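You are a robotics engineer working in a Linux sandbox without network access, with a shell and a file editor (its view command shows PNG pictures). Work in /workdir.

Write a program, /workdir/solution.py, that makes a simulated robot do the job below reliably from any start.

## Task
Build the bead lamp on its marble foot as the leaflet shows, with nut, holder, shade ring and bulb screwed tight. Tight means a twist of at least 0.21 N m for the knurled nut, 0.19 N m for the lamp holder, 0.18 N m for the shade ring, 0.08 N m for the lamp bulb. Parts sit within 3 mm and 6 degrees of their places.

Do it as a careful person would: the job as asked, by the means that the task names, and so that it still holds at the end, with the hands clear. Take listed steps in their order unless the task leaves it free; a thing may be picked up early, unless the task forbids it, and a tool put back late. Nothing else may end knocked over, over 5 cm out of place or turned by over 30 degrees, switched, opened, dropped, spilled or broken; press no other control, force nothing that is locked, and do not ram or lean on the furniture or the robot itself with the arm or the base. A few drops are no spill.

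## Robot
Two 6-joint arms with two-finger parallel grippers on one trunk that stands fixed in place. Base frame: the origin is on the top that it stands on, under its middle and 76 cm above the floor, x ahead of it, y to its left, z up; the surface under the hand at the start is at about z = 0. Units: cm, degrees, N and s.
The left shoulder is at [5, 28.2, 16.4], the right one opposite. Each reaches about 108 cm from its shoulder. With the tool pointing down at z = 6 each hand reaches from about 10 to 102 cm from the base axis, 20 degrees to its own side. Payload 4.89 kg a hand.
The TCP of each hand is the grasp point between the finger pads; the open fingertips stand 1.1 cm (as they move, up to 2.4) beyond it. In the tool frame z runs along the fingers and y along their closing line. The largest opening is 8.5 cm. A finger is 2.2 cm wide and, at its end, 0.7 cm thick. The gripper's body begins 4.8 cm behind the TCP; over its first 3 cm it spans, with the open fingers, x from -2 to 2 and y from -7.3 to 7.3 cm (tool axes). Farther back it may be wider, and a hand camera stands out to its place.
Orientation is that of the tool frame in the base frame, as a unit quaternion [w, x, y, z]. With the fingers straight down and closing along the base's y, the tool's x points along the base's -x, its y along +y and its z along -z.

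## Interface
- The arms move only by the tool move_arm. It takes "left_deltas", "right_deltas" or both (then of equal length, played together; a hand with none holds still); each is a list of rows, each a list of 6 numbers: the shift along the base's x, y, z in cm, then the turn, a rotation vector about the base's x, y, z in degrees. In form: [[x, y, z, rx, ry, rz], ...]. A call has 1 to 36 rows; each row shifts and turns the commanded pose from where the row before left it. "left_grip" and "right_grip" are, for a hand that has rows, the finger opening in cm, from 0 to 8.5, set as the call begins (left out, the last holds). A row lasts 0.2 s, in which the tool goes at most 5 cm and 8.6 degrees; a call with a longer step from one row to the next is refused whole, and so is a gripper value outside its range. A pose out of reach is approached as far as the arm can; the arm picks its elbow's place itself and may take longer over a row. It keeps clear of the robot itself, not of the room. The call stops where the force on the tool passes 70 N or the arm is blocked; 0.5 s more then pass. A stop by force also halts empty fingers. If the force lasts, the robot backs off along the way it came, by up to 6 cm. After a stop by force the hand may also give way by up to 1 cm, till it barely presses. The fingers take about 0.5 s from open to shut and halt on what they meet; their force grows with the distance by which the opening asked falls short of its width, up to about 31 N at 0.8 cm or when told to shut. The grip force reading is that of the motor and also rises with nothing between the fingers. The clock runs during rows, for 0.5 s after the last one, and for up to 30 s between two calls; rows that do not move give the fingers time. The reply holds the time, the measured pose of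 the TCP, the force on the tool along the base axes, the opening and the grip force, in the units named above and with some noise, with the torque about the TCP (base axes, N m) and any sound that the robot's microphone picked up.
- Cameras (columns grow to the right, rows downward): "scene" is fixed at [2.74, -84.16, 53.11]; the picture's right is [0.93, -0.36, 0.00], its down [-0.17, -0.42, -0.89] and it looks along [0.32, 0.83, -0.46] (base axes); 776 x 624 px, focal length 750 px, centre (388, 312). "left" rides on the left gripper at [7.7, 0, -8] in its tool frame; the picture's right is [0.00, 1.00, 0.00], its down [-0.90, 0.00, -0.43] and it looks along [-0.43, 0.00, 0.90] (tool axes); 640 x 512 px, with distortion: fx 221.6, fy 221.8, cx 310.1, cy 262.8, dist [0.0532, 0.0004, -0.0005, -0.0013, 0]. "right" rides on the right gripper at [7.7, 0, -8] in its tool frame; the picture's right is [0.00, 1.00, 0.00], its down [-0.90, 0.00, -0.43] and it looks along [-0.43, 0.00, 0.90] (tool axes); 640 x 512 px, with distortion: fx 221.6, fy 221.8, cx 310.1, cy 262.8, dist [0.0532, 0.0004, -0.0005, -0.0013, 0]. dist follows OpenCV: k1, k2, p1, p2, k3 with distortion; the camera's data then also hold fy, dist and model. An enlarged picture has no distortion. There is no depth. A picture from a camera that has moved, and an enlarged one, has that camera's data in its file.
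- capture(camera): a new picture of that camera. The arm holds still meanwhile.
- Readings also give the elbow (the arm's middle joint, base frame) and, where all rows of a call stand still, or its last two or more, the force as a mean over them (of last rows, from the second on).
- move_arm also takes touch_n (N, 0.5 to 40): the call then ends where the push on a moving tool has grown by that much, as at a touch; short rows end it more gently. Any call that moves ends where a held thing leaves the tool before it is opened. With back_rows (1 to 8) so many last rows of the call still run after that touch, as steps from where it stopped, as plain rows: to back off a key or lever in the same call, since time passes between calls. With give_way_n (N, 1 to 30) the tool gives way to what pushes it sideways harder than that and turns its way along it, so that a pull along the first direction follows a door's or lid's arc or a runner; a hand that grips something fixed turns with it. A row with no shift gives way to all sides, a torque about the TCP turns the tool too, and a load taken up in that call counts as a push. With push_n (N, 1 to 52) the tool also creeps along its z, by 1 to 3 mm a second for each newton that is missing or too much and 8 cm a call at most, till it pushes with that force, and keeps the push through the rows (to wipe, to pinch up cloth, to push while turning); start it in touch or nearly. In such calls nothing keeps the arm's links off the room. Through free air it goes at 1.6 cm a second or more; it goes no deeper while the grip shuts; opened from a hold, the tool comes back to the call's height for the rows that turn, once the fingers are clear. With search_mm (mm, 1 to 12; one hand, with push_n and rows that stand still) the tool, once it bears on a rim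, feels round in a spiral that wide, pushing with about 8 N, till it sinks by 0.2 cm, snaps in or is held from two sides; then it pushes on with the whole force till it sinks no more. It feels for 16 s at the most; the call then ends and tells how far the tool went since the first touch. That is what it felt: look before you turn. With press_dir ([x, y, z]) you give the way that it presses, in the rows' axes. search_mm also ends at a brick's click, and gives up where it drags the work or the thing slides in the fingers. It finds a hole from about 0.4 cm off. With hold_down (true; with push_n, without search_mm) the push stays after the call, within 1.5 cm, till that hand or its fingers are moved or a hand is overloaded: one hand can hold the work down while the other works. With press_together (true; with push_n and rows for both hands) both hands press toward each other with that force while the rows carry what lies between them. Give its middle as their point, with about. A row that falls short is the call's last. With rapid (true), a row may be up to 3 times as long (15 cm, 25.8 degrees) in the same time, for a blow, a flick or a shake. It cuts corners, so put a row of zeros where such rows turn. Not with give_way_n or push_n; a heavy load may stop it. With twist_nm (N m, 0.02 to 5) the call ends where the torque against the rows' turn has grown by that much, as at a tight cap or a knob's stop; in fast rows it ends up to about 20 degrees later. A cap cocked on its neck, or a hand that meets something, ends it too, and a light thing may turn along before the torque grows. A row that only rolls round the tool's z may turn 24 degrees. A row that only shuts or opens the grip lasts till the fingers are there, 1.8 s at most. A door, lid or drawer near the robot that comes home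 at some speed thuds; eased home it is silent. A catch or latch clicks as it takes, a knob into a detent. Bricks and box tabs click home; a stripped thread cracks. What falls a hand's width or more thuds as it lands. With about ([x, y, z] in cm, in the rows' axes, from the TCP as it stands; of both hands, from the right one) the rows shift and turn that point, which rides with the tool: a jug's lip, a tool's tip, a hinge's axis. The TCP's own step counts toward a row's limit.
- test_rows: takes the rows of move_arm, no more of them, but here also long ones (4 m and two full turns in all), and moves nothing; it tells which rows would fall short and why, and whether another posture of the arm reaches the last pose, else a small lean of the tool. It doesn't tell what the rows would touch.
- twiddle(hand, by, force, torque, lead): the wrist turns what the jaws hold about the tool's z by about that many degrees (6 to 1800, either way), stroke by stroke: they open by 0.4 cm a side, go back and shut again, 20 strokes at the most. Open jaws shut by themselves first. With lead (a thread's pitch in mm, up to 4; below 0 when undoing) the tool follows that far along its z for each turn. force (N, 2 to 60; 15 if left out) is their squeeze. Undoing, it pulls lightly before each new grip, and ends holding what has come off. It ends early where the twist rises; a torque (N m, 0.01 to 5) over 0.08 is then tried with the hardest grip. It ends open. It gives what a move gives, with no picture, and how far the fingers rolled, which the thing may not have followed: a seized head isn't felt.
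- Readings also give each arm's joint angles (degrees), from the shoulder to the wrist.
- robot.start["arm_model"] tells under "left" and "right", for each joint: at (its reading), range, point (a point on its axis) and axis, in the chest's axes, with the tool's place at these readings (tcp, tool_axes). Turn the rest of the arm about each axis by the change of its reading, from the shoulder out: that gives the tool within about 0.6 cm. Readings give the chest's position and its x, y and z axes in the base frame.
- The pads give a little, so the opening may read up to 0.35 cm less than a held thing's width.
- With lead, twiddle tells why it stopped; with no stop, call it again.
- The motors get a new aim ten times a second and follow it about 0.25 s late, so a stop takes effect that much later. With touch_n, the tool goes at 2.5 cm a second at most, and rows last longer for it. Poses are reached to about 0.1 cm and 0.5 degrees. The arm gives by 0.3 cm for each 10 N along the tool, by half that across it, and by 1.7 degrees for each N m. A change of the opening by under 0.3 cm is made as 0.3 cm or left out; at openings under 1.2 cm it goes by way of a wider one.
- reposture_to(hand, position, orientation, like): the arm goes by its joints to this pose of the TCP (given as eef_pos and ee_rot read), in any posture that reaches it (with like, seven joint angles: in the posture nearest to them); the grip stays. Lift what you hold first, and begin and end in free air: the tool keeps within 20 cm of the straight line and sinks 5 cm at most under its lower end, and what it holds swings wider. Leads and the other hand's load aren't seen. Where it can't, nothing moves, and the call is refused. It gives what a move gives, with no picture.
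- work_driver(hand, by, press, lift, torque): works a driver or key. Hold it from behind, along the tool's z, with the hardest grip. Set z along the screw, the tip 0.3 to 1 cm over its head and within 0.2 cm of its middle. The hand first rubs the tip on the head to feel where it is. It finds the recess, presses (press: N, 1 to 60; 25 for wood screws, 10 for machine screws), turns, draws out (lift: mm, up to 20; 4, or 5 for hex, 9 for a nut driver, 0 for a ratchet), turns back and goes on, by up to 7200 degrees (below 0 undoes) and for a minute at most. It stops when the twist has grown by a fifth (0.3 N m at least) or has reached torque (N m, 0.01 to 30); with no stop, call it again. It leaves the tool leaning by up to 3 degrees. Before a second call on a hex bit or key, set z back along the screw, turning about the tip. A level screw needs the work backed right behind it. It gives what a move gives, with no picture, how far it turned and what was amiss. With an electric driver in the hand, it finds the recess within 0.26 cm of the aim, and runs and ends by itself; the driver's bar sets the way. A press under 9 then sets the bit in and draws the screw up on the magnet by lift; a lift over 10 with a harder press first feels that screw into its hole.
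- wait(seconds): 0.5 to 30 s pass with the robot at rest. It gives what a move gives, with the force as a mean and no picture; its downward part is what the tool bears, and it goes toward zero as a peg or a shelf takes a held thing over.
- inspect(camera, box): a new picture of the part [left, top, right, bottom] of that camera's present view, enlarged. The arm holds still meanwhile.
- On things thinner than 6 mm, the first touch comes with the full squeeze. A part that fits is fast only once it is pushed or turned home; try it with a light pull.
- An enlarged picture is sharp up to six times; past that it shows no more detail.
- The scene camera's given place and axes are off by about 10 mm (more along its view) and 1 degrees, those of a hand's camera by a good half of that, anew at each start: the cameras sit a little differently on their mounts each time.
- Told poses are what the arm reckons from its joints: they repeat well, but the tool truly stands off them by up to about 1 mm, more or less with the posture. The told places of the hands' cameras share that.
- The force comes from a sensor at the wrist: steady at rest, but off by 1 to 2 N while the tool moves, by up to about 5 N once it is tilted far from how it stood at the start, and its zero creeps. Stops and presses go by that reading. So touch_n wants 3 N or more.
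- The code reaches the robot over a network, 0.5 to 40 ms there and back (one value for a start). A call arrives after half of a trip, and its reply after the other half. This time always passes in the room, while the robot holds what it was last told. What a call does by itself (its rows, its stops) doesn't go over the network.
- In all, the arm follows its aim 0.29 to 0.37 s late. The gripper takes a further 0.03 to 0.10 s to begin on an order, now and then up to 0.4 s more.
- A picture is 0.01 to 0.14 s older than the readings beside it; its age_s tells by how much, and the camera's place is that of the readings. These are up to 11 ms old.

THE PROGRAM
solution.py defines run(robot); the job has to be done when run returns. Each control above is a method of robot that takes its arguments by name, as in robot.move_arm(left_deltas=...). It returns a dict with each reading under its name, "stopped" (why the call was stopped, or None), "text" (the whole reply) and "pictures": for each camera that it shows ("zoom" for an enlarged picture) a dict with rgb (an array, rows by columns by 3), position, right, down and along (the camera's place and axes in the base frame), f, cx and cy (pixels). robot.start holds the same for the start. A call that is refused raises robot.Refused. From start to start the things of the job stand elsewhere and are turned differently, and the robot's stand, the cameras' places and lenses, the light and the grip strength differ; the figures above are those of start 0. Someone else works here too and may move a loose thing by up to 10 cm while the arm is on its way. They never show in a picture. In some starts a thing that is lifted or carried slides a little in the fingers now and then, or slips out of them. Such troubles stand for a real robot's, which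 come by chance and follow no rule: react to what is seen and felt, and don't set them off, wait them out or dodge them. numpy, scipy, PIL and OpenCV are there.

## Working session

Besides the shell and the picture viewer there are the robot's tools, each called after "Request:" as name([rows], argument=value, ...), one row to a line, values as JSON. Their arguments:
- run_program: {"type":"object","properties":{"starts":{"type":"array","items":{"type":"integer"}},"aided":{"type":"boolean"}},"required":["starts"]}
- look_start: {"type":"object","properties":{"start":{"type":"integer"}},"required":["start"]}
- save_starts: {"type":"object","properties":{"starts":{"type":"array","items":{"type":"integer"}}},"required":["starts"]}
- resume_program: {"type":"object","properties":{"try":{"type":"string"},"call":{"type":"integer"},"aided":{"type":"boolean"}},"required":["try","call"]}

Start 0 reads:
time_s: 0.0
left_eef_pos: [58.29, 24.75, 25.19]
left_ee_rot: [-0.001, 0.0, 1.0, 0.0]
left_ft_force: [0.0, 0.0, 0.0]
left_moment: [0.0, 0.0, 0.0]
left_opening: 8.51
left_finger_force: 0.0
left_joint angles: [4.2, 7.2, 0.0, 96.3, 103.4, 90.0, 4.2]
left_elbow: [11.28, 40.9, 58.6]
right_eef_pos: [58.16, -28.07, 32.02]
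right_ee_rot: [0.0, 0.0, 1.0, 0.0]
right_ft_force: [0.0, 0.0, 0.0]
right_moment: [0.0, 0.0, 0.0]
right_opening: 8.51
right_finger_force: 0.0
right_joint angles: [0.6, 4.3, 0.0, 89.4, 93.7, 90.0, 0.6]
right_elbow: [9.1, -41.32, 58.81]
chest position: [0.02, 0.01, 16.4]
chest axes: [[1.0, -0.0003, 0.0], [0.0003, 1.0, 0.0], [0.0, 0.0, 1.0]]
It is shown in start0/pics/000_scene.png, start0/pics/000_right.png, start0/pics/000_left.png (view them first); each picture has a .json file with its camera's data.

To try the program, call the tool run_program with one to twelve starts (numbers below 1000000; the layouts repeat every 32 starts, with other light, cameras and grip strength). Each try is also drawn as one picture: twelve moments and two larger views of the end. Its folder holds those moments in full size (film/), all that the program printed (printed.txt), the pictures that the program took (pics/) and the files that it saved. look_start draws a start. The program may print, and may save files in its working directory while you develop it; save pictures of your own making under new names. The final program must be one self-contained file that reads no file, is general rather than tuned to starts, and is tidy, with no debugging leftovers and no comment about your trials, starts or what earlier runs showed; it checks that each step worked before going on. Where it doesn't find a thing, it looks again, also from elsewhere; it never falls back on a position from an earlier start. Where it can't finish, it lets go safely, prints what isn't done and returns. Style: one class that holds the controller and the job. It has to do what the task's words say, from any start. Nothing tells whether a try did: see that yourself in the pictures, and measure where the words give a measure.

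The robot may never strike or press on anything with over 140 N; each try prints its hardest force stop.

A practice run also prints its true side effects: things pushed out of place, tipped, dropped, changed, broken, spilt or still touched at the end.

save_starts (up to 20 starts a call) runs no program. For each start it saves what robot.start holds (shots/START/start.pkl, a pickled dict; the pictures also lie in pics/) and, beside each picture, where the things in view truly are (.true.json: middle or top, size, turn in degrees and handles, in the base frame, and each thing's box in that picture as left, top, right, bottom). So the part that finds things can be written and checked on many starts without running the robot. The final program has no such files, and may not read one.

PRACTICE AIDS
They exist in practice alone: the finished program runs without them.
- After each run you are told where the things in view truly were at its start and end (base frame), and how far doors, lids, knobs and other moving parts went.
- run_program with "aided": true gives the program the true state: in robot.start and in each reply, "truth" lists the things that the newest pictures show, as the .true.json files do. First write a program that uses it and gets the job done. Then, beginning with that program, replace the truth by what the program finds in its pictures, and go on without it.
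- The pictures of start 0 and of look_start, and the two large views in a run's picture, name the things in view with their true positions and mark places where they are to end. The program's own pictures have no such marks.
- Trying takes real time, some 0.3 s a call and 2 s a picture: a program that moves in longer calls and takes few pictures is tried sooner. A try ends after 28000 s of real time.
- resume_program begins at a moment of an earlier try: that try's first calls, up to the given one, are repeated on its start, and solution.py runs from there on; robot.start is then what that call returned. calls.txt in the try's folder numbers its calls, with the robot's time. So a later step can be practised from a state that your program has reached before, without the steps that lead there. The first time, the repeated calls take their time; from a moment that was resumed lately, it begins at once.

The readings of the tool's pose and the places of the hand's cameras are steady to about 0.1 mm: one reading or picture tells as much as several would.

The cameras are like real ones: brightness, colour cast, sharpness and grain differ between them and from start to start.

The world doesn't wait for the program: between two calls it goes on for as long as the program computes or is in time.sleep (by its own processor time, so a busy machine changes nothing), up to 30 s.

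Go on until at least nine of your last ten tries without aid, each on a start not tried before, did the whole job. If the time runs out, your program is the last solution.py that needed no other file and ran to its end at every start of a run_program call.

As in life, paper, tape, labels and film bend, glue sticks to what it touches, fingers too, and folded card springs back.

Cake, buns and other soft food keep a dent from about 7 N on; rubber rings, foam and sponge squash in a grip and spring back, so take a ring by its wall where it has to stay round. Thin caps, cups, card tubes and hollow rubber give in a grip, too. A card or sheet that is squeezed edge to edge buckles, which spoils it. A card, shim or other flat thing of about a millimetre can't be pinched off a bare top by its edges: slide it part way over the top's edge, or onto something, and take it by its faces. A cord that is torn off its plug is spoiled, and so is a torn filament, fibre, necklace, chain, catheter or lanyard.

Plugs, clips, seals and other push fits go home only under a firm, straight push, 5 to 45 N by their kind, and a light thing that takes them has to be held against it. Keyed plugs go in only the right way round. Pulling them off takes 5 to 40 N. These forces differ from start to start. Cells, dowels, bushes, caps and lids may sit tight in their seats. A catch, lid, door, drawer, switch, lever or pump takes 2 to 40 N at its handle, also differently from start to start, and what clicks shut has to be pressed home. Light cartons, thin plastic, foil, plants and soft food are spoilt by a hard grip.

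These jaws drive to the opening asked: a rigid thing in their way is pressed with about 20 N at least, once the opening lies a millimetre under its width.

```bash
cd /workdir; ls -laR . | head -50; nproc; free -g; python3 -c "import cv2, scipy, numpy; print(cv2.__version__, scipy.__version__, numpy.__version__)"; cat start0/pics/*.json
```

```text
.:
total 16
drwxr-xr-x  4 agent agent 4096 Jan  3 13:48 .
drwxr-xr-x 22 root  root  4096 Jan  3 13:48 ..
drwxr-xr-x  2 agent agent 4096 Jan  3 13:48 pics
drwxr-xr-x  3 agent agent 4096 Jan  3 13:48 start0

./pics:
total 8
drwxr-xr-x 2 agent agent 4096 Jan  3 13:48 .
drwxr-xr-x 4 agent agent 4096 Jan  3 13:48 ..

./start0:
total 12
drwxr-xr-x 3 agent agent 4096 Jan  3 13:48 .
drwxr-xr-x 4 agent agent 4096 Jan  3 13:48 ..
drwxr-xr-x 2 agent agent 4096 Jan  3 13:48 pics

./start0/pics:
total 1632
drwxr-xr-x 2 agent agent   4096 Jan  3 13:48 .
drwxr-xr-x 3 agent agent   4096 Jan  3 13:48 ..
-rw-r--r-- 1 agent agent    269 Jan  1  1970 000_left.json
-rw-r--r-- 1 agent agent 474910 Jan  1  1970 000_left.png
-rw-r--r-- 1 agent agent    272 Jan  1  1970 000_right.json
-rw-r--r-- 1 agent agent 442880 Jan  1  1970 000_right.png
-rw-r--r-- 1 agent agent    195 Jan  1  1970 000_scene.json
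-rw-r--r-- 1 agent agent 727642 Jan  1  1970 000_scene.png
2
               total        used        free      shared  buff/cache   available
Mem:               3           0           3           0           0           3
Swap:              0           0           0
4.12.0 1.16.1 2.3.5
{"position": [50.66, 24.72, 33.11], "right": [0.0005, 1.0, 0.0004], "down": [0.9033, -0.0006, 0.429], "along": [0.429, 0.0001, -0.9033], "f": 221.6, "cx": 310.1, "cy": 262.8, "fy": 221.8, "dist": [0.0532, 0.0004, -0.0005, -0.0013, 0], "model": "radial", "age_s": 0.031}{"position": [50.35, -28.08, 40.11], "right": [0.0006, 1.0, 0.0006], "down": [0.9022, -0.0008, 0.4312], "along": [0.4313, 0.0003, -0.9022], "f": 221.6, "cx": 310.1, "cy": 262.8, "fy": 221.8, "dist": [0.0532, 0.0004, -0.0005, -0.0013, 0], "model": "radial", "age_s": 0.031}{"position": [2.74, -84.16, 53.11], "right": [0.9316, -0.3635, 0.0], "down": [-0.1656, -0.4245, -0.8901], "along": [0.3236, 0.8292, -0.4557], "f": 749.8, "cx": 388.0, "cy": 312.0, "age_s": 0.076}
```

View /workdir/start0/pics/000_scene.png

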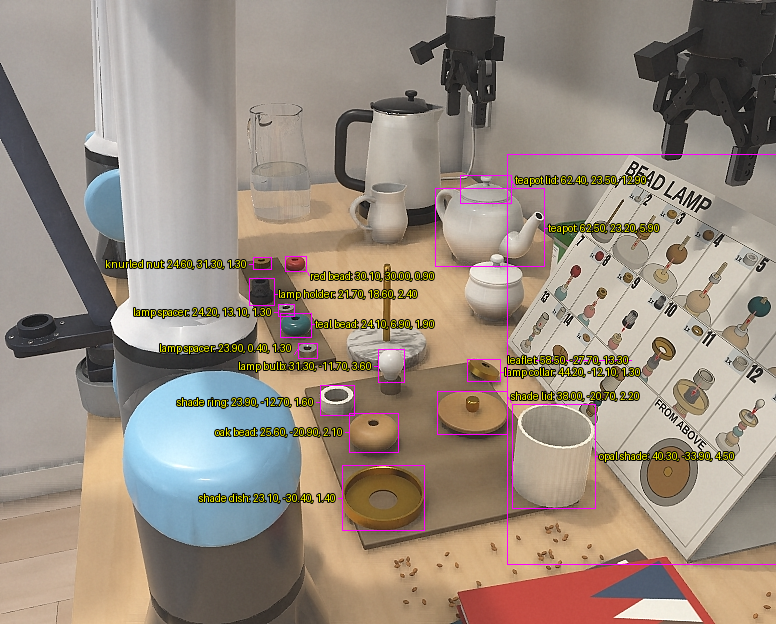

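View /workdir/start0/pics/000_right.png

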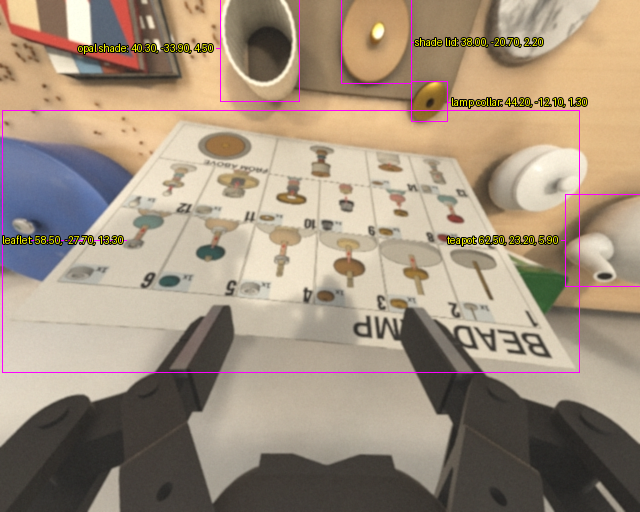

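View /workdir/start0/pics/000_left.png

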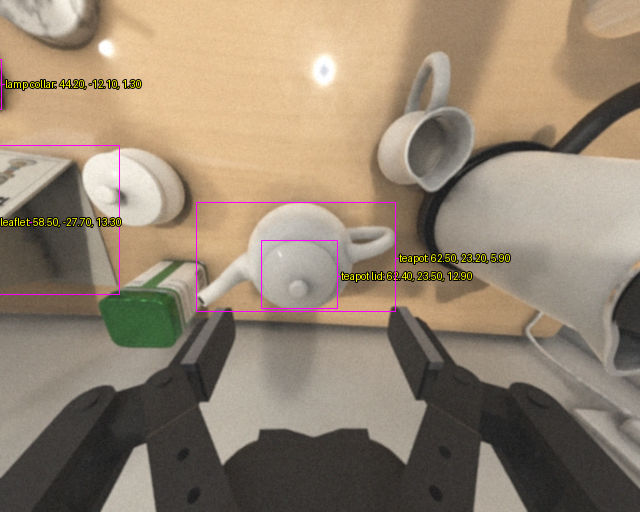

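Request:
save_starts(starts=[0,1,2,3,4,5,6,7,8,9,10,11,12,13,14,15])

```text
shots/0: start.pkl, pics/000_scene.true.json, pics/000_right.true.json, pics/000_left.true.json
shots/1: start.pkl, pics/000_scene.true.json, pics/000_right.true.json, pics/000_left.true.json
shots/2: start.pkl, pics/000_scene.true.json, pics/000_right.true.json, pics/000_left.true.json
shots/3: start.pkl, pics/000_scene.true.json, pics/000_right.true.json, pics/000_left.true.json
shots/4: start.pkl, pics/000_scene.true.json, pics/000_right.true.json, pics/000_left.true.json
shots/5: start.pkl, pics/000_scene.true.json, pics/000_right.true.json, pics/000_left.true.json
shots/6: start.pkl, pics/000_scene.true.json, pics/000_right.true.json, pics/000_left.true.json
shots/7: start.pkl, pics/000_scene.true.json, pics/000_right.true.json, pics/000_left.true.json
shots/8: start.pkl, pics/000_scene.true.json, pics/000_right.true.json, pics/000_left.true.json
shots/9: start.pkl, pics/000_scene.true.json, pics/000_right.true.json, pics/000_left.true.json
shots/10: start.pkl, pics/000_scene.true.json, pics/000_right.true.json, pics/000_left.true.json
shots/11: start.pkl, pics/000_scene.true.json, pics/000_right.true.json, pics/000_left.true.json
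shots/12: start.pkl, pics/000_scene.true.json, pics/000_right.true.json, pics/000_left.true.json
shots/13: start.pkl, pics/000_scene.true.json, pics/000_right.true.json, pics/000_left.true.json
shots/14: start.pkl, pics/000_scene.true.json, pics/000_right.true.json, pics/000_left.true.json
shots/15: start.pkl, pics/000_scene.true.json, pics/000_right.true.json, pics/000_left.true.json
```

Request:
look_start(start=1)

```text
time_s: 0.0
left_eef_pos: [61.28, 21.33, 24.38]
left_ee_rot: [0.0, 0.0, 1.0, 0.001]
left_ft_force: [0.0, 0.0, 0.0]
left_moment: [0.0, 0.0, 0.0]
left_opening: 8.53
left_finger_force: 0.0
left_joint angles: [7.4, 12.8, 0.0, 90.9, 103.6, 90.1, 7.4]
left_elbow: [15.2, 40.11, 57.79]
right_eef_pos: [52.48, -28.69, 26.27]
right_ee_rot: [0.0, -0.001, 1.0, 0.0]
right_ft_force: [0.0, 0.0, 0.0]
right_moment: [0.0, 0.0, 0.0]
right_opening: 8.53
right_finger_force: 0.0
right_joint angles: [-0.1, -2.5, 0.0, 104.8, 102.4, 90.0, -0.2]
right_elbow: [4.11, -41.31, 58.89]
chest position: [0.0, 0.01, 16.38]
chest axes: [[1.0, 0.0, 0.0], [0.0, 1.0, 0.0], [0.0, 0.0, 1.0]]
pictures: runs/002_start1/pics/000_scene.png, runs/002_start1/pics/000_right.png, runs/002_start1/pics/000_left.png
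```

```bash
cd /workdir; ls shots/0 shots/0/pics; cat shots/0/pics/000_scene.true.json; python3 -c "
import pickle
d=pickle.load(open('shots/0/start.pkl','rb'))
for k,v in d.items():
    if k=='pictures':
        for c,p in v.items(): print(c,{a:(b.shape if a=='rgb' else b) for a,b in p.items()})
    else: print(k,v)
"
```

```text
shots/0:
pics
start.pkl

shots/0/pics:
000_left.json
000_left.png
000_left.true.json
000_right.json
000_right.png
000_right.true.json
000_scene.json
000_scene.png
000_scene.true.json
{"time_s": 0.0, "things": [{"name": "lamp collar", "centre": [44.2, -12.1, 1.3], "size": [4.2, 4.2, 1.1], "yaw": -10.0, "tilt": 22, "foot_top_z": [-0.1, 2.7], "box": [467, 359, 500, 381]}, {"name": "oak bead", "centre": [25.6, -20.9, 2.1], "size": [5.6, 5.6, 2.6], "yaw": -94.0, "tilt": 0, "foot_top_z": [0.8, 3.4], "box": [349, 413, 398, 452]}, {"name": "lamp spacer", "centre": [24.2, 13.1, 1.3], "size": [2.4, 2.3, 0.9], "yaw": -91.0, "tilt": 0, "foot_top_z": [0.8, 1.7], "box": [278, 304, 294, 316]}, {"name": "teal bead", "centre": [24.1, 6.9, 1.9], "size": [4.4, 4.4, 2.2], "yaw": -91.0, "tilt": 0, "foot_top_z": [0.8, 3.0], "box": [280, 313, 311, 337]}, {"name": "lamp spacer", "centre": [23.9, 0.4, 1.3], "size": [2.4, 2.3, 0.9], "yaw": -91.0, "tilt": 0, "foot_top_z": [0.8, 1.7], "box": [298, 343, 317, 358]}, {"name": "red bead", "centre": [30.1, 30.0, 0.9], "size": [3.5, 3.5, 1.7], "yaw": 158.0, "tilt": 0, "foot_top_z": [0.0, 1.7], "box": [285, 256, 306, 271]}, {"name": "shade dish", "centre": [23.1, -30.4, 1.4], "size": [8.3, 8.3, 1.2], "yaw": 114.0, "tilt": 0, "foot_top_z": [0.8, 2.0], "box": [342, 465, 424, 530]}, {"name": "opal shade", "centre": [40.3, -33.9, 4.5], "size": [7.5, 7.5, 7.4], "yaw": -92.0, "tilt": 0, "foot_top_z": [0.8, 8.2], "box": [512, 404, 595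, 508]}, {"name": "shade lid", "centre": [38.0, -20.7, 2.2], "size": [8.2, 8.2, 2.7], "yaw": -94.0, "tilt": 0, "foot_top_z": [0.8, 3.5], "box": [437, 391, 507, 434]}, {"name": "knurled nut", "centre": [24.6, 31.3, 1.3], "size": [2.9, 2.8, 1.0], "yaw": -91.0, "tilt": 0, "foot_top_z": [0.8, 1.8], "box": [253, 257, 271, 269]}, {"name": "lamp holder", "centre": [21.7, 18.6, 2.4], "size": [3.6, 3.6, 3.2], "yaw": 159.0, "tilt": 0, "foot_top_z": [0.8, 4.0], "box": [249, 278, 274, 305]}, {"name": "shade ring", "centre": [23.9, -12.7, 1.6], "size": [4.0, 4.0, 1.6], "yaw": -94.0, "tilt": 0, "foot_top_z": [0.8, 2.4], "box": [320, 385, 354, 415]}, {"name": "lamp bulb", "centre": [31.3, -11.7, 3.6], "size": [3.2, 3.2, 5.6], "yaw": -94.0, "tilt": 0, "foot_top_z": [0.8, 6.4], "box": [378, 349, 404, 382]}, {"name": "teapot lid", "centre": [62.4, 23.5, 12.9], "size": [8.6, 8.6, 4.0], "yaw": 106.0, "tilt": 0, "foot_top_z": [10.9, 14.9], "handles": [[62.4, 23.5, 14.5]], "box": [460, 175, 511, 203]}, {"name": "teapot", "centre": [62.5, 23.2, 5.9], "size": [25.3, 14.0, 11.9], "yaw": 106.0, "tilt": 0, "foot_top_z": [0.0, 11.9], "handles": [[59.2, 34.8, 6.8]], "box": [435, 188, 544, 266]}, {"name": "leaflet", "centre": [58.5, -27.7, 13.3], "size": [42.0, 19.3, 26.5], "yaw": -96.0, "tilt": 0, "foot_top_z": [0.0, 26.5], "box": [507, 154, 776, 564]}]}stopped None
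text time_s: 0.0
left_eef_pos: [58.29, 24.75, 25.19]
left_ee_rot: [-0.001, 0.0, 1.0, 0.0]
left_ft_force: [0.0, 0.0, 0.0]
left_moment: [0.0, 0.0, 0.0]
left_opening: 8.51
left_finger_force: 0.0
left_joint angles: [4.2, 7.2, 0.0, 96.3, 103.4, 90.0, 4.2]
left_elbow: [11.28, 40.9, 58.6]
right_eef_pos: [58.16, -28.07, 32.02]
right_ee_rot: [0.0, 0.0, 1.0, 0.0]
right_ft_force: [0.0, 0.0, 0.0]
right_moment: [0.0, 0.0, 0.0]
right_opening: 8.51
right_finger_force: 0.0
right_joint angles: [0.6, 4.3, 0.0, 89.4, 93.7, 90.0, 0.6]
right_elbow: [9.1, -41.32, 58.81]
chest position: [0.02, 0.01, 16.4]
chest axes: [[1.0, -0.0003, 0.0], [0.0003, 1.0, 0.0], [0.0, 0.0, 1.0]]
time_s 0.0
left_eef_pos [58.29, 24.75, 25.19]
left_ee_rot [-0.001, 0.0, 1.0, 0.0]
left_ft_force [0.0, 0.0, 0.0]
left_moment [0.0, 0.0, 0.0]
left_opening 8.51
left_finger_force 0.0
left_joint angles [4.2, 7.2, 0.0, 96.3, 103.4, 90.0, 4.2]
left_elbow [11.28, 40.9, 58.6]
right_eef_pos [58.16, -28.07, 32.02]
right_ee_rot [0.0, 0.0, 1.0, 0.0]
right_ft_force [0.0, 0.0, 0.0]
right_moment [0.0, 0.0, 0.0]
right_opening 8.51
right_finger_force 0.0
right_joint angles [0.6, 4.3, 0.0, 89.4, 93.7, 90.0, 0.6]
right_elbow [9.1, -41.32, 58.81]
chest position [0.02, 0.01, 16.4]
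chest axes [[1.0, -0.0003, 0.0], [0.0003, 1.0, 0.0], [0.0, 0.0, 1.0]]
scene {'position': array([  2.74, -84.16,  53.11]), 'right': array([ 0.9316, -0.3635,  0.    ]), 'down': array([-0.1656, -0.4245, -0.8901]), 'along': array([ 0.3236,  0.8292, -0.4557]), 'f': 749.8, 'cx': 388.0, 'cy': 312.0, 'age_s': 0.076, 'rgb': (624, 776, 3)}
right {'position': array([ 50.35, -28.08,  40.11]), 'right': array([6.e-04, 1.e+00, 6.e-04]), 'down': array([ 9.022e-01, -8.000e-04,  4.312e-01]), 'along': array([ 4.313e-01,  3.000e-04, -9.022e-01]), 'f': 221.6, 'cx': 310.1, 'cy': 262.8, 'fy': 221.8, 'dist': array([ 0.0532,  0.0004, -0.0005, -0.0013,  0.    ]), 'model': 'radial', 'age_s': 0.031, 'rgb': (512, 640, 3)}
left {'position': array([50.66, 24.72, 33.11]), 'right': array([5.e-04, 1.e+00, 4.e-04]), 'down': array([ 9.033e-01, -6.000e-04,  4.290e-01]), 'along': array([ 4.290e-01,  1.000e-04, -9.033e-01]), 'f': 221.6, 'cx': 310.1, 'cy': 262.8, 'fy': 221.8, 'dist': array([ 0.0532,  0.0004, -0.0005, -0.0013,  0.    ]), 'model': 'radial', 'age_s': 0.031, 'rgb': (512, 640, 3)}
arm_model {'left': {'at': [4.16, 7.21, 0.0, 96.3, 103.42, 90.01, 4.15], 'range': [[-170.0, 170.0], [-95.0, 112.0], [0.0, 0.0], [2.0, 164.0], [-66.0, 273.0], [-170.0, 170.0], [-175.0, 175.0]], 'point': [[6.0, 42.0, 0.0], [5.0, 28.24, 0.0], [5.0, 28.24, 0.0], [11.27, 40.91, 42.17], [49.29, 38.15, 33.01], [48.36, 25.48, 33.01], [58.32, 24.76, 22.99]], 'axis': [[0.0, 0.0, -1.0], [0.0726, 0.9974, 0.0], [0.0, 0.0, 0.0], [0.0726, 0.9974, 0.0], [-0.0726, -0.9974, 0.0], [0.9974, -0.0726, -0.0017], [0.0017, -0.0003, 1.0]], 'slides': [False, False, False, False, False, False, False], 'tcp': [58.3, 24.76, 8.78], 'tool_axes': [[-1.0, 0.0003, 0.0017], [0.0003, 1.0, 0.0003], [-0.0017, 0.0003, -1.0]]}, 'right': {'at': [0.58, 4.26, 0.0, 89.45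, 93.75, 89.97, 0.6], 'range': [[-170.0, 170.0], [-95.0, 112.0], [0.0, 0.0], [2.0, 164.0], [-66.0, 273.0], [-170.0, 170.0], [-175.0, 175.0]], 'point': [[6.0, -42.0, 0.0], [5.86, -28.2, 0.0], [5.86, -28.2, 0.0], [9.15, -41.27, 42.39], [48.27, -40.87, 39.85], [48.14, -28.17, 39.85], [58.14, -28.06, 29.86]], 'axis': [[0.0, 0.0, 1.0], [-0.0102, 0.9999, 0.0], [0.0, 0.0, 0.0], [-0.0102, 0.9999, 0.0], [0.0102, -0.9999, 0.0], [-0.9999, -0.0102, -0.0006], [0.0006, 0.0006, -1.0]], 'slides': [False, False, False, False, False, False, False], 'tcp': [58.15, -28.05, 15.65], 'tool_axes': [[-1.0, 0.0003, -0.0006], [0.0003, 1.0, 0.0006], [0.0006, 0.0006, -1.0]]}}
```

View /workdir/runs/002_start1/pics/000_scene.png

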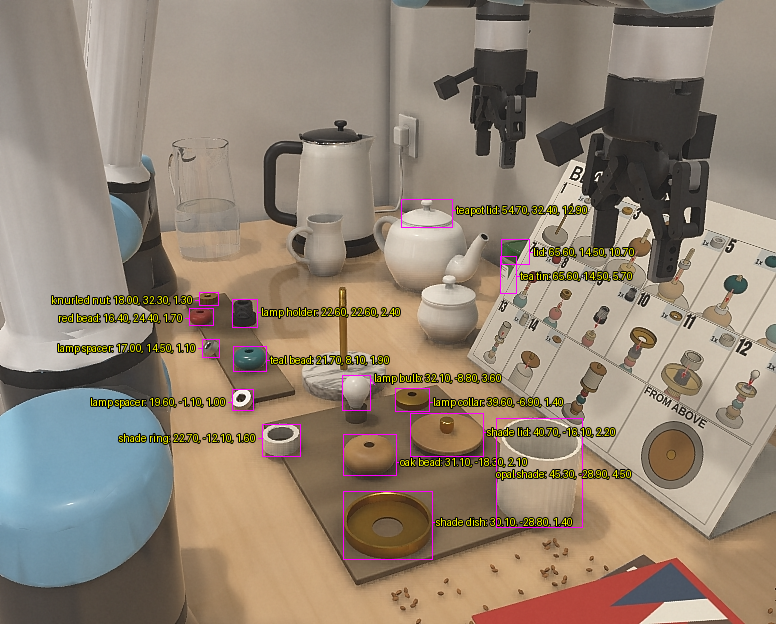

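Request:
save_starts(starts=[16,17,18,19,20,21,22,23,24,25,26,27,28,29,30,31])

```text
shots/16: start.pkl, pics/000_scene.true.json, pics/000_right.true.json, pics/000_left.true.json
shots/17: start.pkl, pics/000_scene.true.json, pics/000_right.true.json, pics/000_left.true.json
shots/18: start.pkl, pics/000_scene.true.json, pics/000_right.true.json, pics/000_left.true.json
shots/19: start.pkl, pics/000_scene.true.json, pics/000_right.true.json, pics/000_left.true.json
shots/20: start.pkl, pics/000_scene.true.json, pics/000_right.true.json, pics/000_left.true.json
shots/21: start.pkl, pics/000_scene.true.json, pics/000_right.true.json, pics/000_left.true.json
shots/22: start.pkl, pics/000_scene.true.json, pics/000_right.true.json, pics/000_left.true.json
shots/23: start.pkl, pics/000_scene.true.json, pics/000_right.true.json, pics/000_left.true.json
shots/24: start.pkl, pics/000_scene.true.json, pics/000_right.true.json, pics/000_left.true.json
shots/25: start.pkl, pics/000_scene.true.json, pics/000_right.true.json, pics/000_left.true.json
shots/26: start.pkl, pics/000_scene.true.json, pics/000_right.true.json, pics/000_left.true.json
shots/27: start.pkl, pics/000_scene.true.json, pics/000_right.true.json, pics/000_left.true.json
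shots/28: start.pkl, pics/000_scene.true.json, pics/000_right.true.json, pics/000_left.true.json
shots/29: start.pkl, pics/000_scene.true.json, pics/000_right.true.json, pics/000_left.true.json
shots/30: start.pkl, pics/000_scene.true.json, pics/000_right.true.json, pics/000_left.true.json
shots/31: start.pkl, pics/000_scene.true.json, pics/000_right.true.json, pics/000_left.true.json
```

```bash
cd /workdir; cat > tab.py <<'E'
import json,glob
for s in range(32):
    th={}
    for c in ['scene','left','right']:
        for t in json.load(open(f'shots/{s}/pics/000_{c}.true.json'))['things']:
            th[(t['name'],tuple(t['centre']))]=t
    print('==',s)
    print('; '.join(f"{k[0]} {t['centre']}"+(f" TILT{t['tilt']}" if t['tilt'] else '')+ (f" {t['size']}" if s<4 else '') for k,t in sorted(th.items()) if 'tea' != k[0][:3] or 'teal' in k[0]))
E
python3 tab.py
python3 -c "
from PIL import Image
for b in range(4):
    W=Image.new('RGB',(776*3,624*3))
    for i in range(8):
        W.paste(Image.open(f'shots/{b*8+i}/pics/000_scene.png'),(776*(i%3),624*(i//3)))
    W.save(f'/tmp/m{b}.png')
"
```

```text
== 0
knurled nut [24.6, 31.3, 1.3] [2.9, 2.8, 1.0]; lamp bulb [31.3, -11.7, 3.6] [3.2, 3.2, 5.6]; lamp collar [44.2, -12.1, 1.3] TILT22 [4.2, 4.2, 1.1]; lamp holder [21.7, 18.6, 2.4] [3.6, 3.6, 3.2]; lamp spacer [23.9, 0.4, 1.3] [2.4, 2.3, 0.9]; lamp spacer [24.2, 13.1, 1.3] [2.4, 2.3, 0.9]; leaflet [58.5, -27.7, 13.3] [42.0, 19.3, 26.5]; oak bead [25.6, -20.9, 2.1] [5.6, 5.6, 2.6]; opal shade [40.3, -33.9, 4.5] [7.5, 7.5, 7.4]; red bead [30.1, 30.0, 0.9] [3.5, 3.5, 1.7]; shade dish [23.1, -30.4, 1.4] [8.3, 8.3, 1.2]; shade lid [38.0, -20.7, 2.2] [8.2, 8.2, 2.7]; shade ring [23.9, -12.7, 1.6] [4.0, 4.0, 1.6]; teal bead [24.1, 6.9, 1.9] [4.4, 4.4, 2.2]
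== 1
knurled nut [18.0, 32.3, 1.3] [2.9, 2.8, 1.0]; lamp bulb [32.1, -8.8, 3.6] [3.2, 3.2, 5.6]; lamp collar [39.6, -6.9, 1.4] [4.2, 4.2, 1.1]; lamp holder [22.6, 22.6, 2.4] [3.6, 3.6, 3.2]; lamp spacer [17.0, 14.5, 1.1] TILT42 [2.4, 2.3, 0.9]; lamp spacer [19.6, -1.1, 1.0] TILT31 [2.4, 2.3, 0.9]; lid [65.6, 14.5, 10.7] [8.2, 8.2, 1.8]; oak bead [31.1, -18.3, 2.1] [5.6, 5.6, 2.6]; opal shade [45.3, -28.9, 4.5] [7.5, 7.5, 7.4]; red bead [16.4, 24.4, 1.7] [3.5, 3.5, 1.7]; shade dish [30.1, -28.8, 1.4] [8.3, 8.3, 1.2]; shade lid [40.7, -16.1, 2.2] [8.2, 8.2, 2.7]; shade ring [22.7, -12.1, 1.6] [4.0, 4.0, 1.6]; teal bead [21.7, 8.1, 1.9] [4.4, 4.4, 2.2]
== 2
knurled nut [23.7, 29.3, 1.3] [2.9, 2.8, 1.0]; lamp bulb [25.5, -17.5, 2.0] TILT77 [3.2, 3.2, 5.6]; lamp collar [35.1, -13.9, 1.4] [4.2, 4.2, 1.1]; lamp holder [20.0, 21.9, 2.4] [3.6, 3.6, 3.2]; lamp spacer [20.8, -1.4, 1.3] [2.4, 2.3, 0.9]; lamp spacer [22.0, 11.2, 1.3] [2.4, 2.3, 0.9]; leaflet [54.7, -28.8, 13.3] [42.0, 19.3, 26.5]; lid [65.6, 0.6, 10.7] [8.2, 8.2, 1.8]; oak bead [21.5, -22.9, 2.1] [5.6, 5.6, 2.6]; opal shade [36.2, -39.7, 4.2] TILT9 [7.5, 7.5, 7.4]; red bead [27.4, 23.6, 1.3] TILT28 [3.5, 3.5, 1.7]; shade dish [20.6, -32.8, 1.4] [8.3, 8.3, 1.2]; shade lid [34.0, -23.0, 2.2] [8.2, 8.2, 2.7]; shade ring [18.7, -12.1, 1.6] [4.0, 4.0, 1.6]; teal bead [21.4, 5.0, 1.9] [4.4, 4.4, 2.2]
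== 3
knurled nut [20.0, 21.6, 1.3] [2.9, 2.8, 1.0]; lamp bulb [36.7, -18.5, 2.0] TILT77 [3.2, 3.2, 5.6]; lamp collar [44.6, -15.4, 1.3] TILT22 [4.2, 4.2, 1.1]; lamp holder [24.1, 6.9, 2.4] [3.6, 3.6, 3.2]; lamp spacer [18.2, 4.2, 1.1] TILT41 [2.4, 2.3, 0.9]; lamp spacer [21.0, -9.1, 1.3] [2.4, 2.3, 0.9]; lid [66.9, 2.0, 10.7] [8.2, 8.2, 1.8]; oak bead [34.4, -29.4, 2.1] [5.6, 5.6, 2.6]; opal shade [43.3, -44.4, 4.4] TILT11 [7.5, 7.5, 7.4]; red bead [20.7, 15.4, 1.7] [3.5, 3.5, 1.7]; shade dish [29.6, -39.9, 1.4] [8.3, 8.3, 1.2]; shade lid [43.6, -27.0, 2.2] [8.2, 8.2, 2.7]; shade ring [26.2, -27.3, 1.6] [4.0, 4.0, 1.6]; sugar bowl lid [52.1, -0.6, 7.6] [7.8, 7.8, 3.6]; teal bead [25.3, 1.2, 1.9] [4.4, 4.4, 2.2]
== 4
knurled nut [19.9, 26.7, 1.3]; lamp bulb [29.2, -15.3, 3.6]; lamp collar [42.2, -13.9, 1.3] TILT21; lamp holder [19.8, 18.6, 2.4]; lamp spacer [17.5, 10.8, 0.9] TILT25; lamp spacer [19.9, -5.3, 1.3]; lid [66.0, 2.4, 10.7]; oak bead [21.2, -24.0, 2.1]; opal shade [34.6, -35.3, 4.5]; red bead [26.2, 21.0, 1.3] TILT24; shade dish [24.0, -34.7, 1.4]; shade lid [36.5, -23.9, 2.2]; shade ring [21.8, -16.7, 1.6]; sugar bowl lid [51.0, 1.5, 7.6]; teal bead [17.5, 3.3, 1.7] TILT29
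== 5
knurled nut [23.5, 32.9, 1.3]; lamp bulb [29.0, -10.1, 3.6]; lamp collar [36.7, -9.8, 1.4]; lamp holder [22.9, 20.6, 2.4]; lamp spacer [21.9, 2.1, 1.3]; lamp spacer [22.6, 14.8, 1.3]; lid [66.6, 6.0, 10.7]; oak bead [22.5, -18.6, 2.1]; opal shade [35.2, -34.0, 4.5]; red bead [23.2, 26.7, 1.7]; shade dish [23.0, -29.3, 1.4]; shade lid [35.9, -19.0, 2.2]; shade ring [21.6, -11.2, 1.6]; teal bead [22.2, 8.6, 1.9]
== 6
knurled nut [24.8, 29.4, 1.3]; lamp bulb [29.2, -12.8, 3.6]; lamp collar [36.9, -12.2, 1.4]; lamp holder [17.3, 18.6, 2.1] TILT20; lamp spacer [21.6, -0.9, 1.3]; lamp spacer [26.9, 22.9, 0.5]; lid [66.1, 4.9, 10.7]; oak bead [24.1, -22.3, 2.1]; opal shade [38.9, -33.7, 4.5]; red bead [24.7, 16.1, 1.7]; shade dish [24.0, -32.3, 1.4]; shade lid [36.5, -21.4, 2.2]; shade ring [21.9, -14.3, 1.6]; sugar bowl lid [51.0, 4.0, 7.6]; teal bead [25.7, 8.0, 1.7] TILT33
== 7
knurled nut [20.6, 24.5, 1.3]; lamp bulb [26.0, -22.4, 2.1] TILT76; lamp collar [36.2, -17.4, 1.4]; lamp holder [20.6, 12.1, 2.4]; lamp spacer [18.8, -5.2, 1.3]; lamp spacer [24.4, 6.5, 1.1] TILT41; leaflet [56.8, -30.3, 13.3]; lid [65.1, 0.0, 10.7]; oak bead [23.5, -27.7, 2.1]; opal shade [35.9, -41.6, 4.5]; red bead [20.6, 18.3, 1.7]; shade dish [23.6, -37.7, 1.4]; shade lid [35.9, -26.6, 2.2]; shade ring [19.7, -21.4, 1.6]; sugar bowl lid [50.1, -1.1, 7.6]; teal bead [20.7, 0.1, 1.9]
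== 8
knurled nut [17.7, 32.7, 1.3]; lamp bulb [30.0, -14.9, 2.1] TILT76; lamp collar [37.9, -7.2, 1.4]; lamp holder [20.3, 14.0, 2.4]; lamp spacer [15.0, 14.8, 0.5]; lamp spacer [21.3, 2.0, 1.3]; leaflet [61.1, -17.1, 13.3]; lid [64.7, 13.3, 10.7]; oak bead [26.5, -18.9, 2.1]; opal shade [41.0, -31.7, 4.5]; red bead [17.5, 25.0, 1.7]; shade dish [27.7, -28.8, 1.4]; shade lid [38.7, -16.4, 2.2]; shade ring [23.3, -11.2, 1.6]; teal bead [20.6, 8.4, 1.9]
== 9
knurled nut [23.1, 29.1, 1.3]; lamp bulb [28.0, -14.0, 3.6]; lamp collar [35.7, -13.8, 1.4]; lamp holder [17.6, 16.1, 2.1] TILT19; lamp spacer [17.3, -3.0, 1.1] TILT44; lamp spacer [26.1, 10.1, 0.9] TILT24; leaflet [56.3, -29.2, 13.3]; lid [65.8, 1.6, 10.7]; oak bead [22.4, -23.2, 2.1]; opal shade [31.2, -39.7, 4.4] TILT12; red bead [22.7, 22.9, 1.7]; shade dish [21.7, -33.1, 1.4]; shade lid [34.8, -23.0, 2.2]; shade ring [19.4, -13.4, 1.6]; teal bead [21.5, 4.8, 1.9]
== 10
knurled nut [21.8, 33.9, 0.9] TILT20; lamp bulb [31.7, -6.9, 3.6]; lamp collar [39.2, -5.0, 1.4]; lamp holder [14.7, 20.7, 2.1] TILT17; lamp spacer [20.2, 16.0, 1.3]; lamp spacer [22.2, 3.5, 1.3]; leaflet [63.3, -14.8, 13.3]; lid [65.1, 16.7, 10.7]; oak bead [29.1, -16.3, 2.1]; opal shade [45.1, -26.5, 4.5]; shade dish [29.9, -27.0, 1.4]; shade lid [40.4, -14.1, 2.2]; shade ring [22.5, -8.8, 1.6]; teal bead [21.2, 9.9, 1.9]
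== 11
knurled nut [27.0, 35.3, 1.3]; lamp bulb [30.9, -8.0, 3.6]; lamp collar [38.6, -7.9, 1.4]; lamp holder [24.8, 22.9, 2.4]; lamp spacer [24.3, 1.8, 1.1] TILT37; lamp spacer [30.0, 20.9, 0.9] TILT26; leaflet [60.9, -21.8, 13.3]; oak bead [25.1, -17.0, 2.1]; opal shade [34.1, -34.4, 4.3] TILT10; red bead [26.5, 29.1, 1.7]; shade dish [24.2, -26.9, 1.4]; shade lid [37.5, -17.1, 2.2]; shade ring [24.5, -10.4, 1.6]; teal bead [24.9, 11.0, 1.9]
== 12
knurled nut [21.9, 29.3, 1.3]; lamp bulb [28.8, -17.2, 2.1] TILT76; lamp collar [40.8, -14.2, 1.4]; lamp holder [21.3, 13.4, 2.4]; lamp spacer [21.6, -1.6, 1.3]; lamp spacer [26.2, 11.5, 0.9] TILT22; lid [66.1, 4.2, 10.7]; oak bead [25.0, -23.4, 2.1]; opal shade [36.6, -34.5, 4.5]; red bead [24.6, 19.7, 1.7]; shade dish [24.3, -33.3, 1.4]; shade lid [37.5, -23.3, 2.2]; shade ring [23.4, -15.2, 1.6]; teal bead [21.7, 4.9, 1.9]
== 13
knurled nut [23.6, 26.2, 1.1] TILT26; lamp bulb [27.3, -16.6, 3.6]; lamp collar [35.0, -15.9, 1.4]; lamp holder [19.7, 13.7, 2.4]; lamp spacer [19.6, -4.8, 1.3]; lamp spacer [24.1, 7.8, 0.9] TILT22; lid [64.0, 1.4, 10.7]; oak bead [22.3, -26.1, 2.1]; opal shade [34.2, -38.3, 4.5]; red bead [15.7, 26.0, 1.5] TILT37; shade dish [22.3, -36.1, 1.4]; shade lid [34.7, -25.1, 2.2]; shade ring [20.0, -18.1, 1.6]; sugar bowl lid [49.0, 0.4, 7.6]; teal bead [17.8, 2.3, 1.9]
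== 14
knurled nut [27.0, 2.3, 1.1] TILT30; lamp bulb [27.2, -25.4, 2.1] TILT76; lamp collar [39.7, -21.4, 1.4]; lamp holder [30.0, 19.5, 2.2] TILT22; lamp spacer [17.7, -9.3, 1.1] TILT41; lamp spacer [20.4, 2.3, 1.3]; lid [66.2, -10.0, 10.7]; oak bead [19.2, -30.1, 2.1]; opal shade [33.9, -43.9, 4.5]; red bead [25.0, 14.8, 1.7]; shade dish [19.4, -41.0, 1.4]; shade lid [33.3, -31.9, 2.2]; shade ring [19.8, -22.9, 1.6]; sugar bowl [51.2, -8.8, 3.3]; sugar bowl lid [51.2, -8.8, 7.6]; teal bead [22.3, -3.2, 1.9]
== 15
knurled nut [17.9, 16.8, 1.0] TILT22; lamp bulb [28.3, -8.4, 3.6]; lamp collar [36.0, -8.2, 1.4]; lamp holder [17.9, 22.5, 2.1] TILT18; lamp spacer [20.9, 2.4, 1.3]; lamp spacer [28.9, 25.4, 0.5]; lid [66.0, 7.3, 10.7]; oak bead [22.7, -17.6, 2.1]; opal shade [37.0, -30.7, 4.5]; red bead [22.4, 34.8, 1.7]; shade dish [22.1, -27.6, 1.4]; shade lid [35.2, -17.4, 2.2]; shade ring [20.9, -9.5, 1.6]; sugar bowl lid [51.0, 7.2, 7.6]; teal bead [21.8, 10.3, 1.9]
== 16
knurled nut [23.9, 30.3, 1.3]; lamp bulb [26.7, -13.0, 3.6]; lamp collar [34.4, -13.1, 1.4]; lamp holder [22.5, 18.0, 2.4]; lamp spacer [20.4, -0.4, 1.3]; lamp spacer [21.8, 12.2, 1.3]; leaflet [55.3, -29.4, 13.3]; lid [65.2, 0.8, 10.7]; oak bead [23.5, -21.0, 2.1]; opal shade [33.8, -39.9, 4.2] TILT9; red bead [22.3, 23.7, 1.7]; shade dish [19.0, -30.8, 1.4]; shade lid [33.1, -22.2, 2.2]; shade ring [19.3, -13.6, 1.6]; teal bead [21.1, 6.1, 1.9]
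== 17
knurled nut [19.0, 28.7, 1.3]; lamp bulb [33.7, -11.5, 3.6]; lamp collar [45.1, -10.7, 1.4]; lamp holder [22.5, 17.8, 2.4]; lamp spacer [20.7, 10.8, 1.3]; lamp spacer [24.7, -0.6, 1.3]; leaflet [62.8, -19.5, 13.3]; lid [68.1, 10.7, 10.7]; oak bead [29.8, -21.5, 2.1]; opal shade [41.9, -33.6, 4.5]; red bead [21.8, 23.9, 1.7]; shade dish [31.0, -31.4, 1.4]; shade lid [42.7, -21.5, 2.2]; shade ring [25.2, -13.5, 1.6]; teal bead [26.7, 10.8, 1.9]
== 18
knurled nut [19.8, 33.3, 1.3]; lamp bulb [33.3, -7.4, 3.6]; lamp collar [40.9, -5.8, 1.4]; lamp holder [22.2, 21.8, 2.4]; lamp spacer [22.8, 16.0, 1.3]; lamp spacer [23.7, 1.4, 1.3]; leaflet [63.1, -17.8, 13.3]; oak bead [29.5, -17.5, 2.1]; opal shade [43.0, -26.1, 4.5]; red bead [21.4, 27.9, 1.7]; shade dish [33.3, -26.3, 1.4]; shade lid [41.7, -15.0, 2.2]; shade ring [26.3, -9.8, 1.6]; teal bead [23.6, 9.8, 1.9]
== 19
knurled nut [20.3, 28.8, 1.3]; lamp bulb [30.9, -11.5, 3.6]; lamp collar [38.5, -9.7, 1.4]; lamp holder [14.9, 16.4, 2.2] TILT23; lamp spacer [17.9, 23.3, 1.3]; lamp spacer [18.7, -2.9, 1.3]; lid [64.8, 11.4, 10.7]; oak bead [29.2, -21.2, 2.1]; opal shade [41.0, -30.0, 4.5]; red bead [14.7, 29.6, 1.7]; shade dish [28.7, -31.5, 1.4]; shade lid [40.8, -19.8, 2.2]; shade ring [24.4, -12.2, 1.6]; sugar bowl lid [50.1, 8.3, 7.6]; teal bead [20.8, 5.6, 1.9]
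== 20
knurled nut [17.6, 21.3, 1.3]; lamp bulb [29.5, -20.5, 3.6]; lamp collar [37.1, -19.0, 1.4]; lamp holder [16.3, 9.1, 2.4]; lamp spacer [16.0, -4.5, 0.9] TILT28; lamp spacer [22.8, 6.5, 1.1] TILT38; leaflet [59.9, -27.9, 13.3]; lid [64.2, 1.0, 10.7]; oak bead [25.4, -30.4, 2.1]; opal shade [38.8, -39.3, 4.5]; red bead [18.2, 15.1, 1.7]; shade dish [26.4, -40.4, 1.4]; shade lid [37.7, -28.2, 2.2]; shade ring [23.8, -21.1, 1.6]; teal bead [24.0, 1.4, 1.6] TILT24
== 21
knurled nut [26.2, 21.5, 0.5]; lamp bulb [32.9, -13.5, 3.6]; lamp collar [45.0, -10.6, 1.4]; lamp holder [18.4, 17.6, 2.4]; lamp spacer [23.0, 12.3, 1.3]; lamp spacer [23.2, -5.6, 1.0] TILT32; lid [66.9, 9.2, 10.7]; oak bead [26.6, -24.3, 2.1]; opal shade [43.3, -38.6, 4.3] TILT9; red bead [22.1, 27.8, 1.7]; shade dish [30.5, -33.5, 1.4]; shade lid [42.5, -21.3, 2.2]; shade ring [25.8, -15.9, 1.6]; sugar bowl lid [52.2, 6.2, 7.6]; teal bead [22.9, 3.7, 1.9]
== 22
knurled nut [27.2, 26.6, 1.3]; lamp bulb [30.0, -16.7, 3.6]; lamp collar [37.7, -16.9, 1.4]; lamp holder [25.8, 14.3, 2.4]; lamp spacer [20.0, -3.4, 1.1] TILT42; lamp spacer [25.2, 10.0, 1.3]; leaflet [57.4, -31.6, 13.3]; lid [68.5, -3.0, 10.7]; oak bead [22.8, -26.5, 2.1]; opal shade [36.2, -43.1, 4.4] TILT11; red bead [28.7, 19.9, 1.7]; shade dish [22.8, -35.5, 1.4]; shade lid [36.4, -26.0, 2.2]; shade ring [22.6, -17.3, 1.6]; teal bead [21.2, 2.6, 1.9]
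== 23
knurled nut [24.8, 31.3, 1.1] TILT30; lamp bulb [32.5, -10.1, 3.6]; lamp collar [43.4, -8.3, 1.4]; lamp holder [22.1, 19.4, 2.4]; lamp spacer [22.6, 13.6, 1.3]; lamp spacer [23.8, 0.9, 1.3]; leaflet [64.1, -19.3, 13.3]; lid [67.4, 11.2, 10.7]; oak bead [27.2, -19.5, 2.1]; opal shade [42.5, -33.1, 4.5]; red bead [19.0, 26.0, 1.7]; shade dish [29.3, -30.0, 1.4]; shade lid [42.5, -19.7, 2.2]; shade ring [25.4, -12.3, 1.6]; teal bead [22.2, 7.6, 1.9]
== 24
knurled nut [14.8, 23.5, 1.1] TILT30; lamp bulb [30.9, -10.4, 3.6]; lamp collar [38.5, -8.8, 1.4]; lamp holder [16.4, 16.3, 2.4]; lamp spacer [22.2, -2.6, 1.3]; lamp spacer [22.9, 14.9, 1.3]; leaflet [59.2, -18.4, 13.3]; lid [65.2, 11.9, 10.7]; oak bead [27.1, -20.4, 2.1]; opal shade [40.7, -29.0, 4.5]; red bead [22.7, 23.0, 1.4] TILT33; shade dish [28.3, -30.3, 1.4]; shade lid [42.1, -18.0, 2.2]; shade ring [23.9, -12.7, 1.6]; teal bead [20.1, 6.5, 1.9]
== 25
knurled nut [29.1, 27.6, 1.0] TILT23; lamp bulb [34.6, -9.4, 2.1] TILT76; lamp collar [44.0, -5.9, 1.2] TILT21; lamp holder [27.5, 22.0, 2.4]; lamp spacer [24.2, 2.9, 1.3]; lamp spacer [24.5, 15.6, 1.3]; leaflet [62.4, -21.2, 13.3]; oak bead [27.9, -17.2, 2.1]; opal shade [38.4, -29.0, 4.5]; red bead [20.6, 24.9, 1.3] TILT28; shade dish [26.1, -28.5, 1.4]; shade lid [38.7, -17.8, 2.2]; shade ring [24.2, -10.4, 1.6]; teal bead [24.4, 9.4, 1.9]
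== 26
knurled nut [28.2, 24.9, 1.3]; lamp bulb [28.0, -18.2, 3.6]; lamp collar [35.7, -18.5, 1.4]; lamp holder [24.0, 12.8, 2.4]; lamp spacer [21.8, -5.6, 1.3]; lamp spacer [27.0, 7.0, 1.1] TILT43; leaflet [57.0, -33.4, 13.3]; lid [66.6, -4.8, 10.7]; oak bead [25.0, -26.7, 2.1]; opal shade [33.0, -38.7, 4.5]; red bead [24.7, 18.9, 1.7]; shade dish [22.3, -37.5, 1.4]; shade lid [34.3, -27.6, 2.2]; shade ring [20.6, -18.9, 1.6]; teal bead [19.8, 1.9, 1.9]
== 27
knurled nut [20.4, 31.8, 1.3]; lamp bulb [28.5, -5.7, 3.6]; lamp collar [38.7, -5.6, 1.4]; lamp holder [22.7, 25.0, 2.4]; lamp spacer [21.6, 6.6, 1.3]; lamp spacer [22.4, 19.3, 1.3]; leaflet [57.4, -19.5, 13.3]; oak bead [22.9, -14.8, 2.1]; opal shade [34.3, -28.8, 4.5]; red bead [27.4, 30.3, 1.3] TILT25; shade dish [20.0, -24.3, 1.4]; shade lid [35.4, -14.6, 2.2]; shade ring [21.1, -6.7, 1.6]; teal bead [19.8, 13.0, 1.9]
== 28
knurled nut [17.8, 31.8, 1.3]; lamp bulb [36.2, -10.4, 2.1] TILT76; lamp collar [43.8, -7.4, 1.4]; lamp holder [19.9, 19.6, 2.4]; lamp spacer [20.0, -1.5, 1.0] TILT33; lamp spacer [20.8, 13.9, 1.3]; lid [65.7, 14.9, 10.7]; oak bead [29.2, -19.2, 2.1]; opal shade [47.2, -32.3, 4.2] TILT9; red bead [18.8, 25.7, 1.7]; shade dish [30.9, -29.1, 1.4]; shade lid [43.3, -19.6, 2.2]; shade ring [25.6, -11.7, 1.6]; sugar bowl lid [51.1, 11.4, 7.6]; teal bead [21.9, 7.7, 1.9]
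== 29
knurled nut [23.8, 28.6, 1.3]; lamp bulb [33.1, -12.7, 3.6]; lamp collar [40.7, -11.2, 1.4]; lamp holder [24.4, 16.0, 2.4]; lamp spacer [23.0, 10.9, 1.3]; lamp spacer [24.3, -1.7, 1.3]; leaflet [62.4, -21.0, 13.3]; lid [67.8, 8.9, 10.7]; oak bead [27.2, -22.1, 2.1]; opal shade [44.7, -33.8, 4.5]; red bead [26.6, 23.5, 1.2] TILT18; shade dish [30.1, -32.6, 1.4]; shade lid [41.3, -20.4, 2.2]; shade ring [26.0, -14.9, 1.6]; sugar bowl lid [53.0, 6.4, 7.6]; teal bead [23.6, 4.8, 1.9]
== 30
knurled nut [21.4, 29.0, 1.3]; lamp bulb [33.0, -12.8, 3.6]; lamp collar [40.6, -11.4, 1.4]; lamp holder [22.6, 16.7, 2.4]; lamp spacer [24.2, -1.8, 1.3]; lamp spacer [25.9, 29.0, 0.9] TILT22; lid [67.9, 8.4, 10.7]; oak bead [32.4, -22.8, 2.1]; opal shade [22.2, -11.6, 4.2] TILT8; red bead [22.0, 22.8, 1.7]; shade dish [29.7, -32.7, 1.4]; shade lid [45.6, -37.5, 1.9] TILT11; shade ring [24.0, -20.8, 1.6]; teal bead [27.6, 7.4, 1.6] TILT27
== 31
knurled nut [25.2, 25.4, 1.0] TILT21; lamp bulb [29.3, -17.4, 3.6]; lamp collar [41.7, -12.8, 1.1] TILT16; lamp holder [16.4, 12.0, 2.1] TILT18; lamp spacer [18.0, 6.8, 1.3]; lamp spacer [20.8, -8.9, 0.9] TILT25; lid [65.7, 1.3, 10.7]; oak bead [24.5, -27.0, 2.1]; opal shade [37.1, -37.0, 4.5]; red bead [16.9, 18.4, 1.4] TILT31; shade dish [24.7, -37.0, 1.4]; shade lid [36.9, -25.8, 2.2]; shade ring [22.1, -19.0, 1.6]; sugar bowl lid [50.7, 0.0, 7.6]; teal bead [24.0, 4.7, 1.9]
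```

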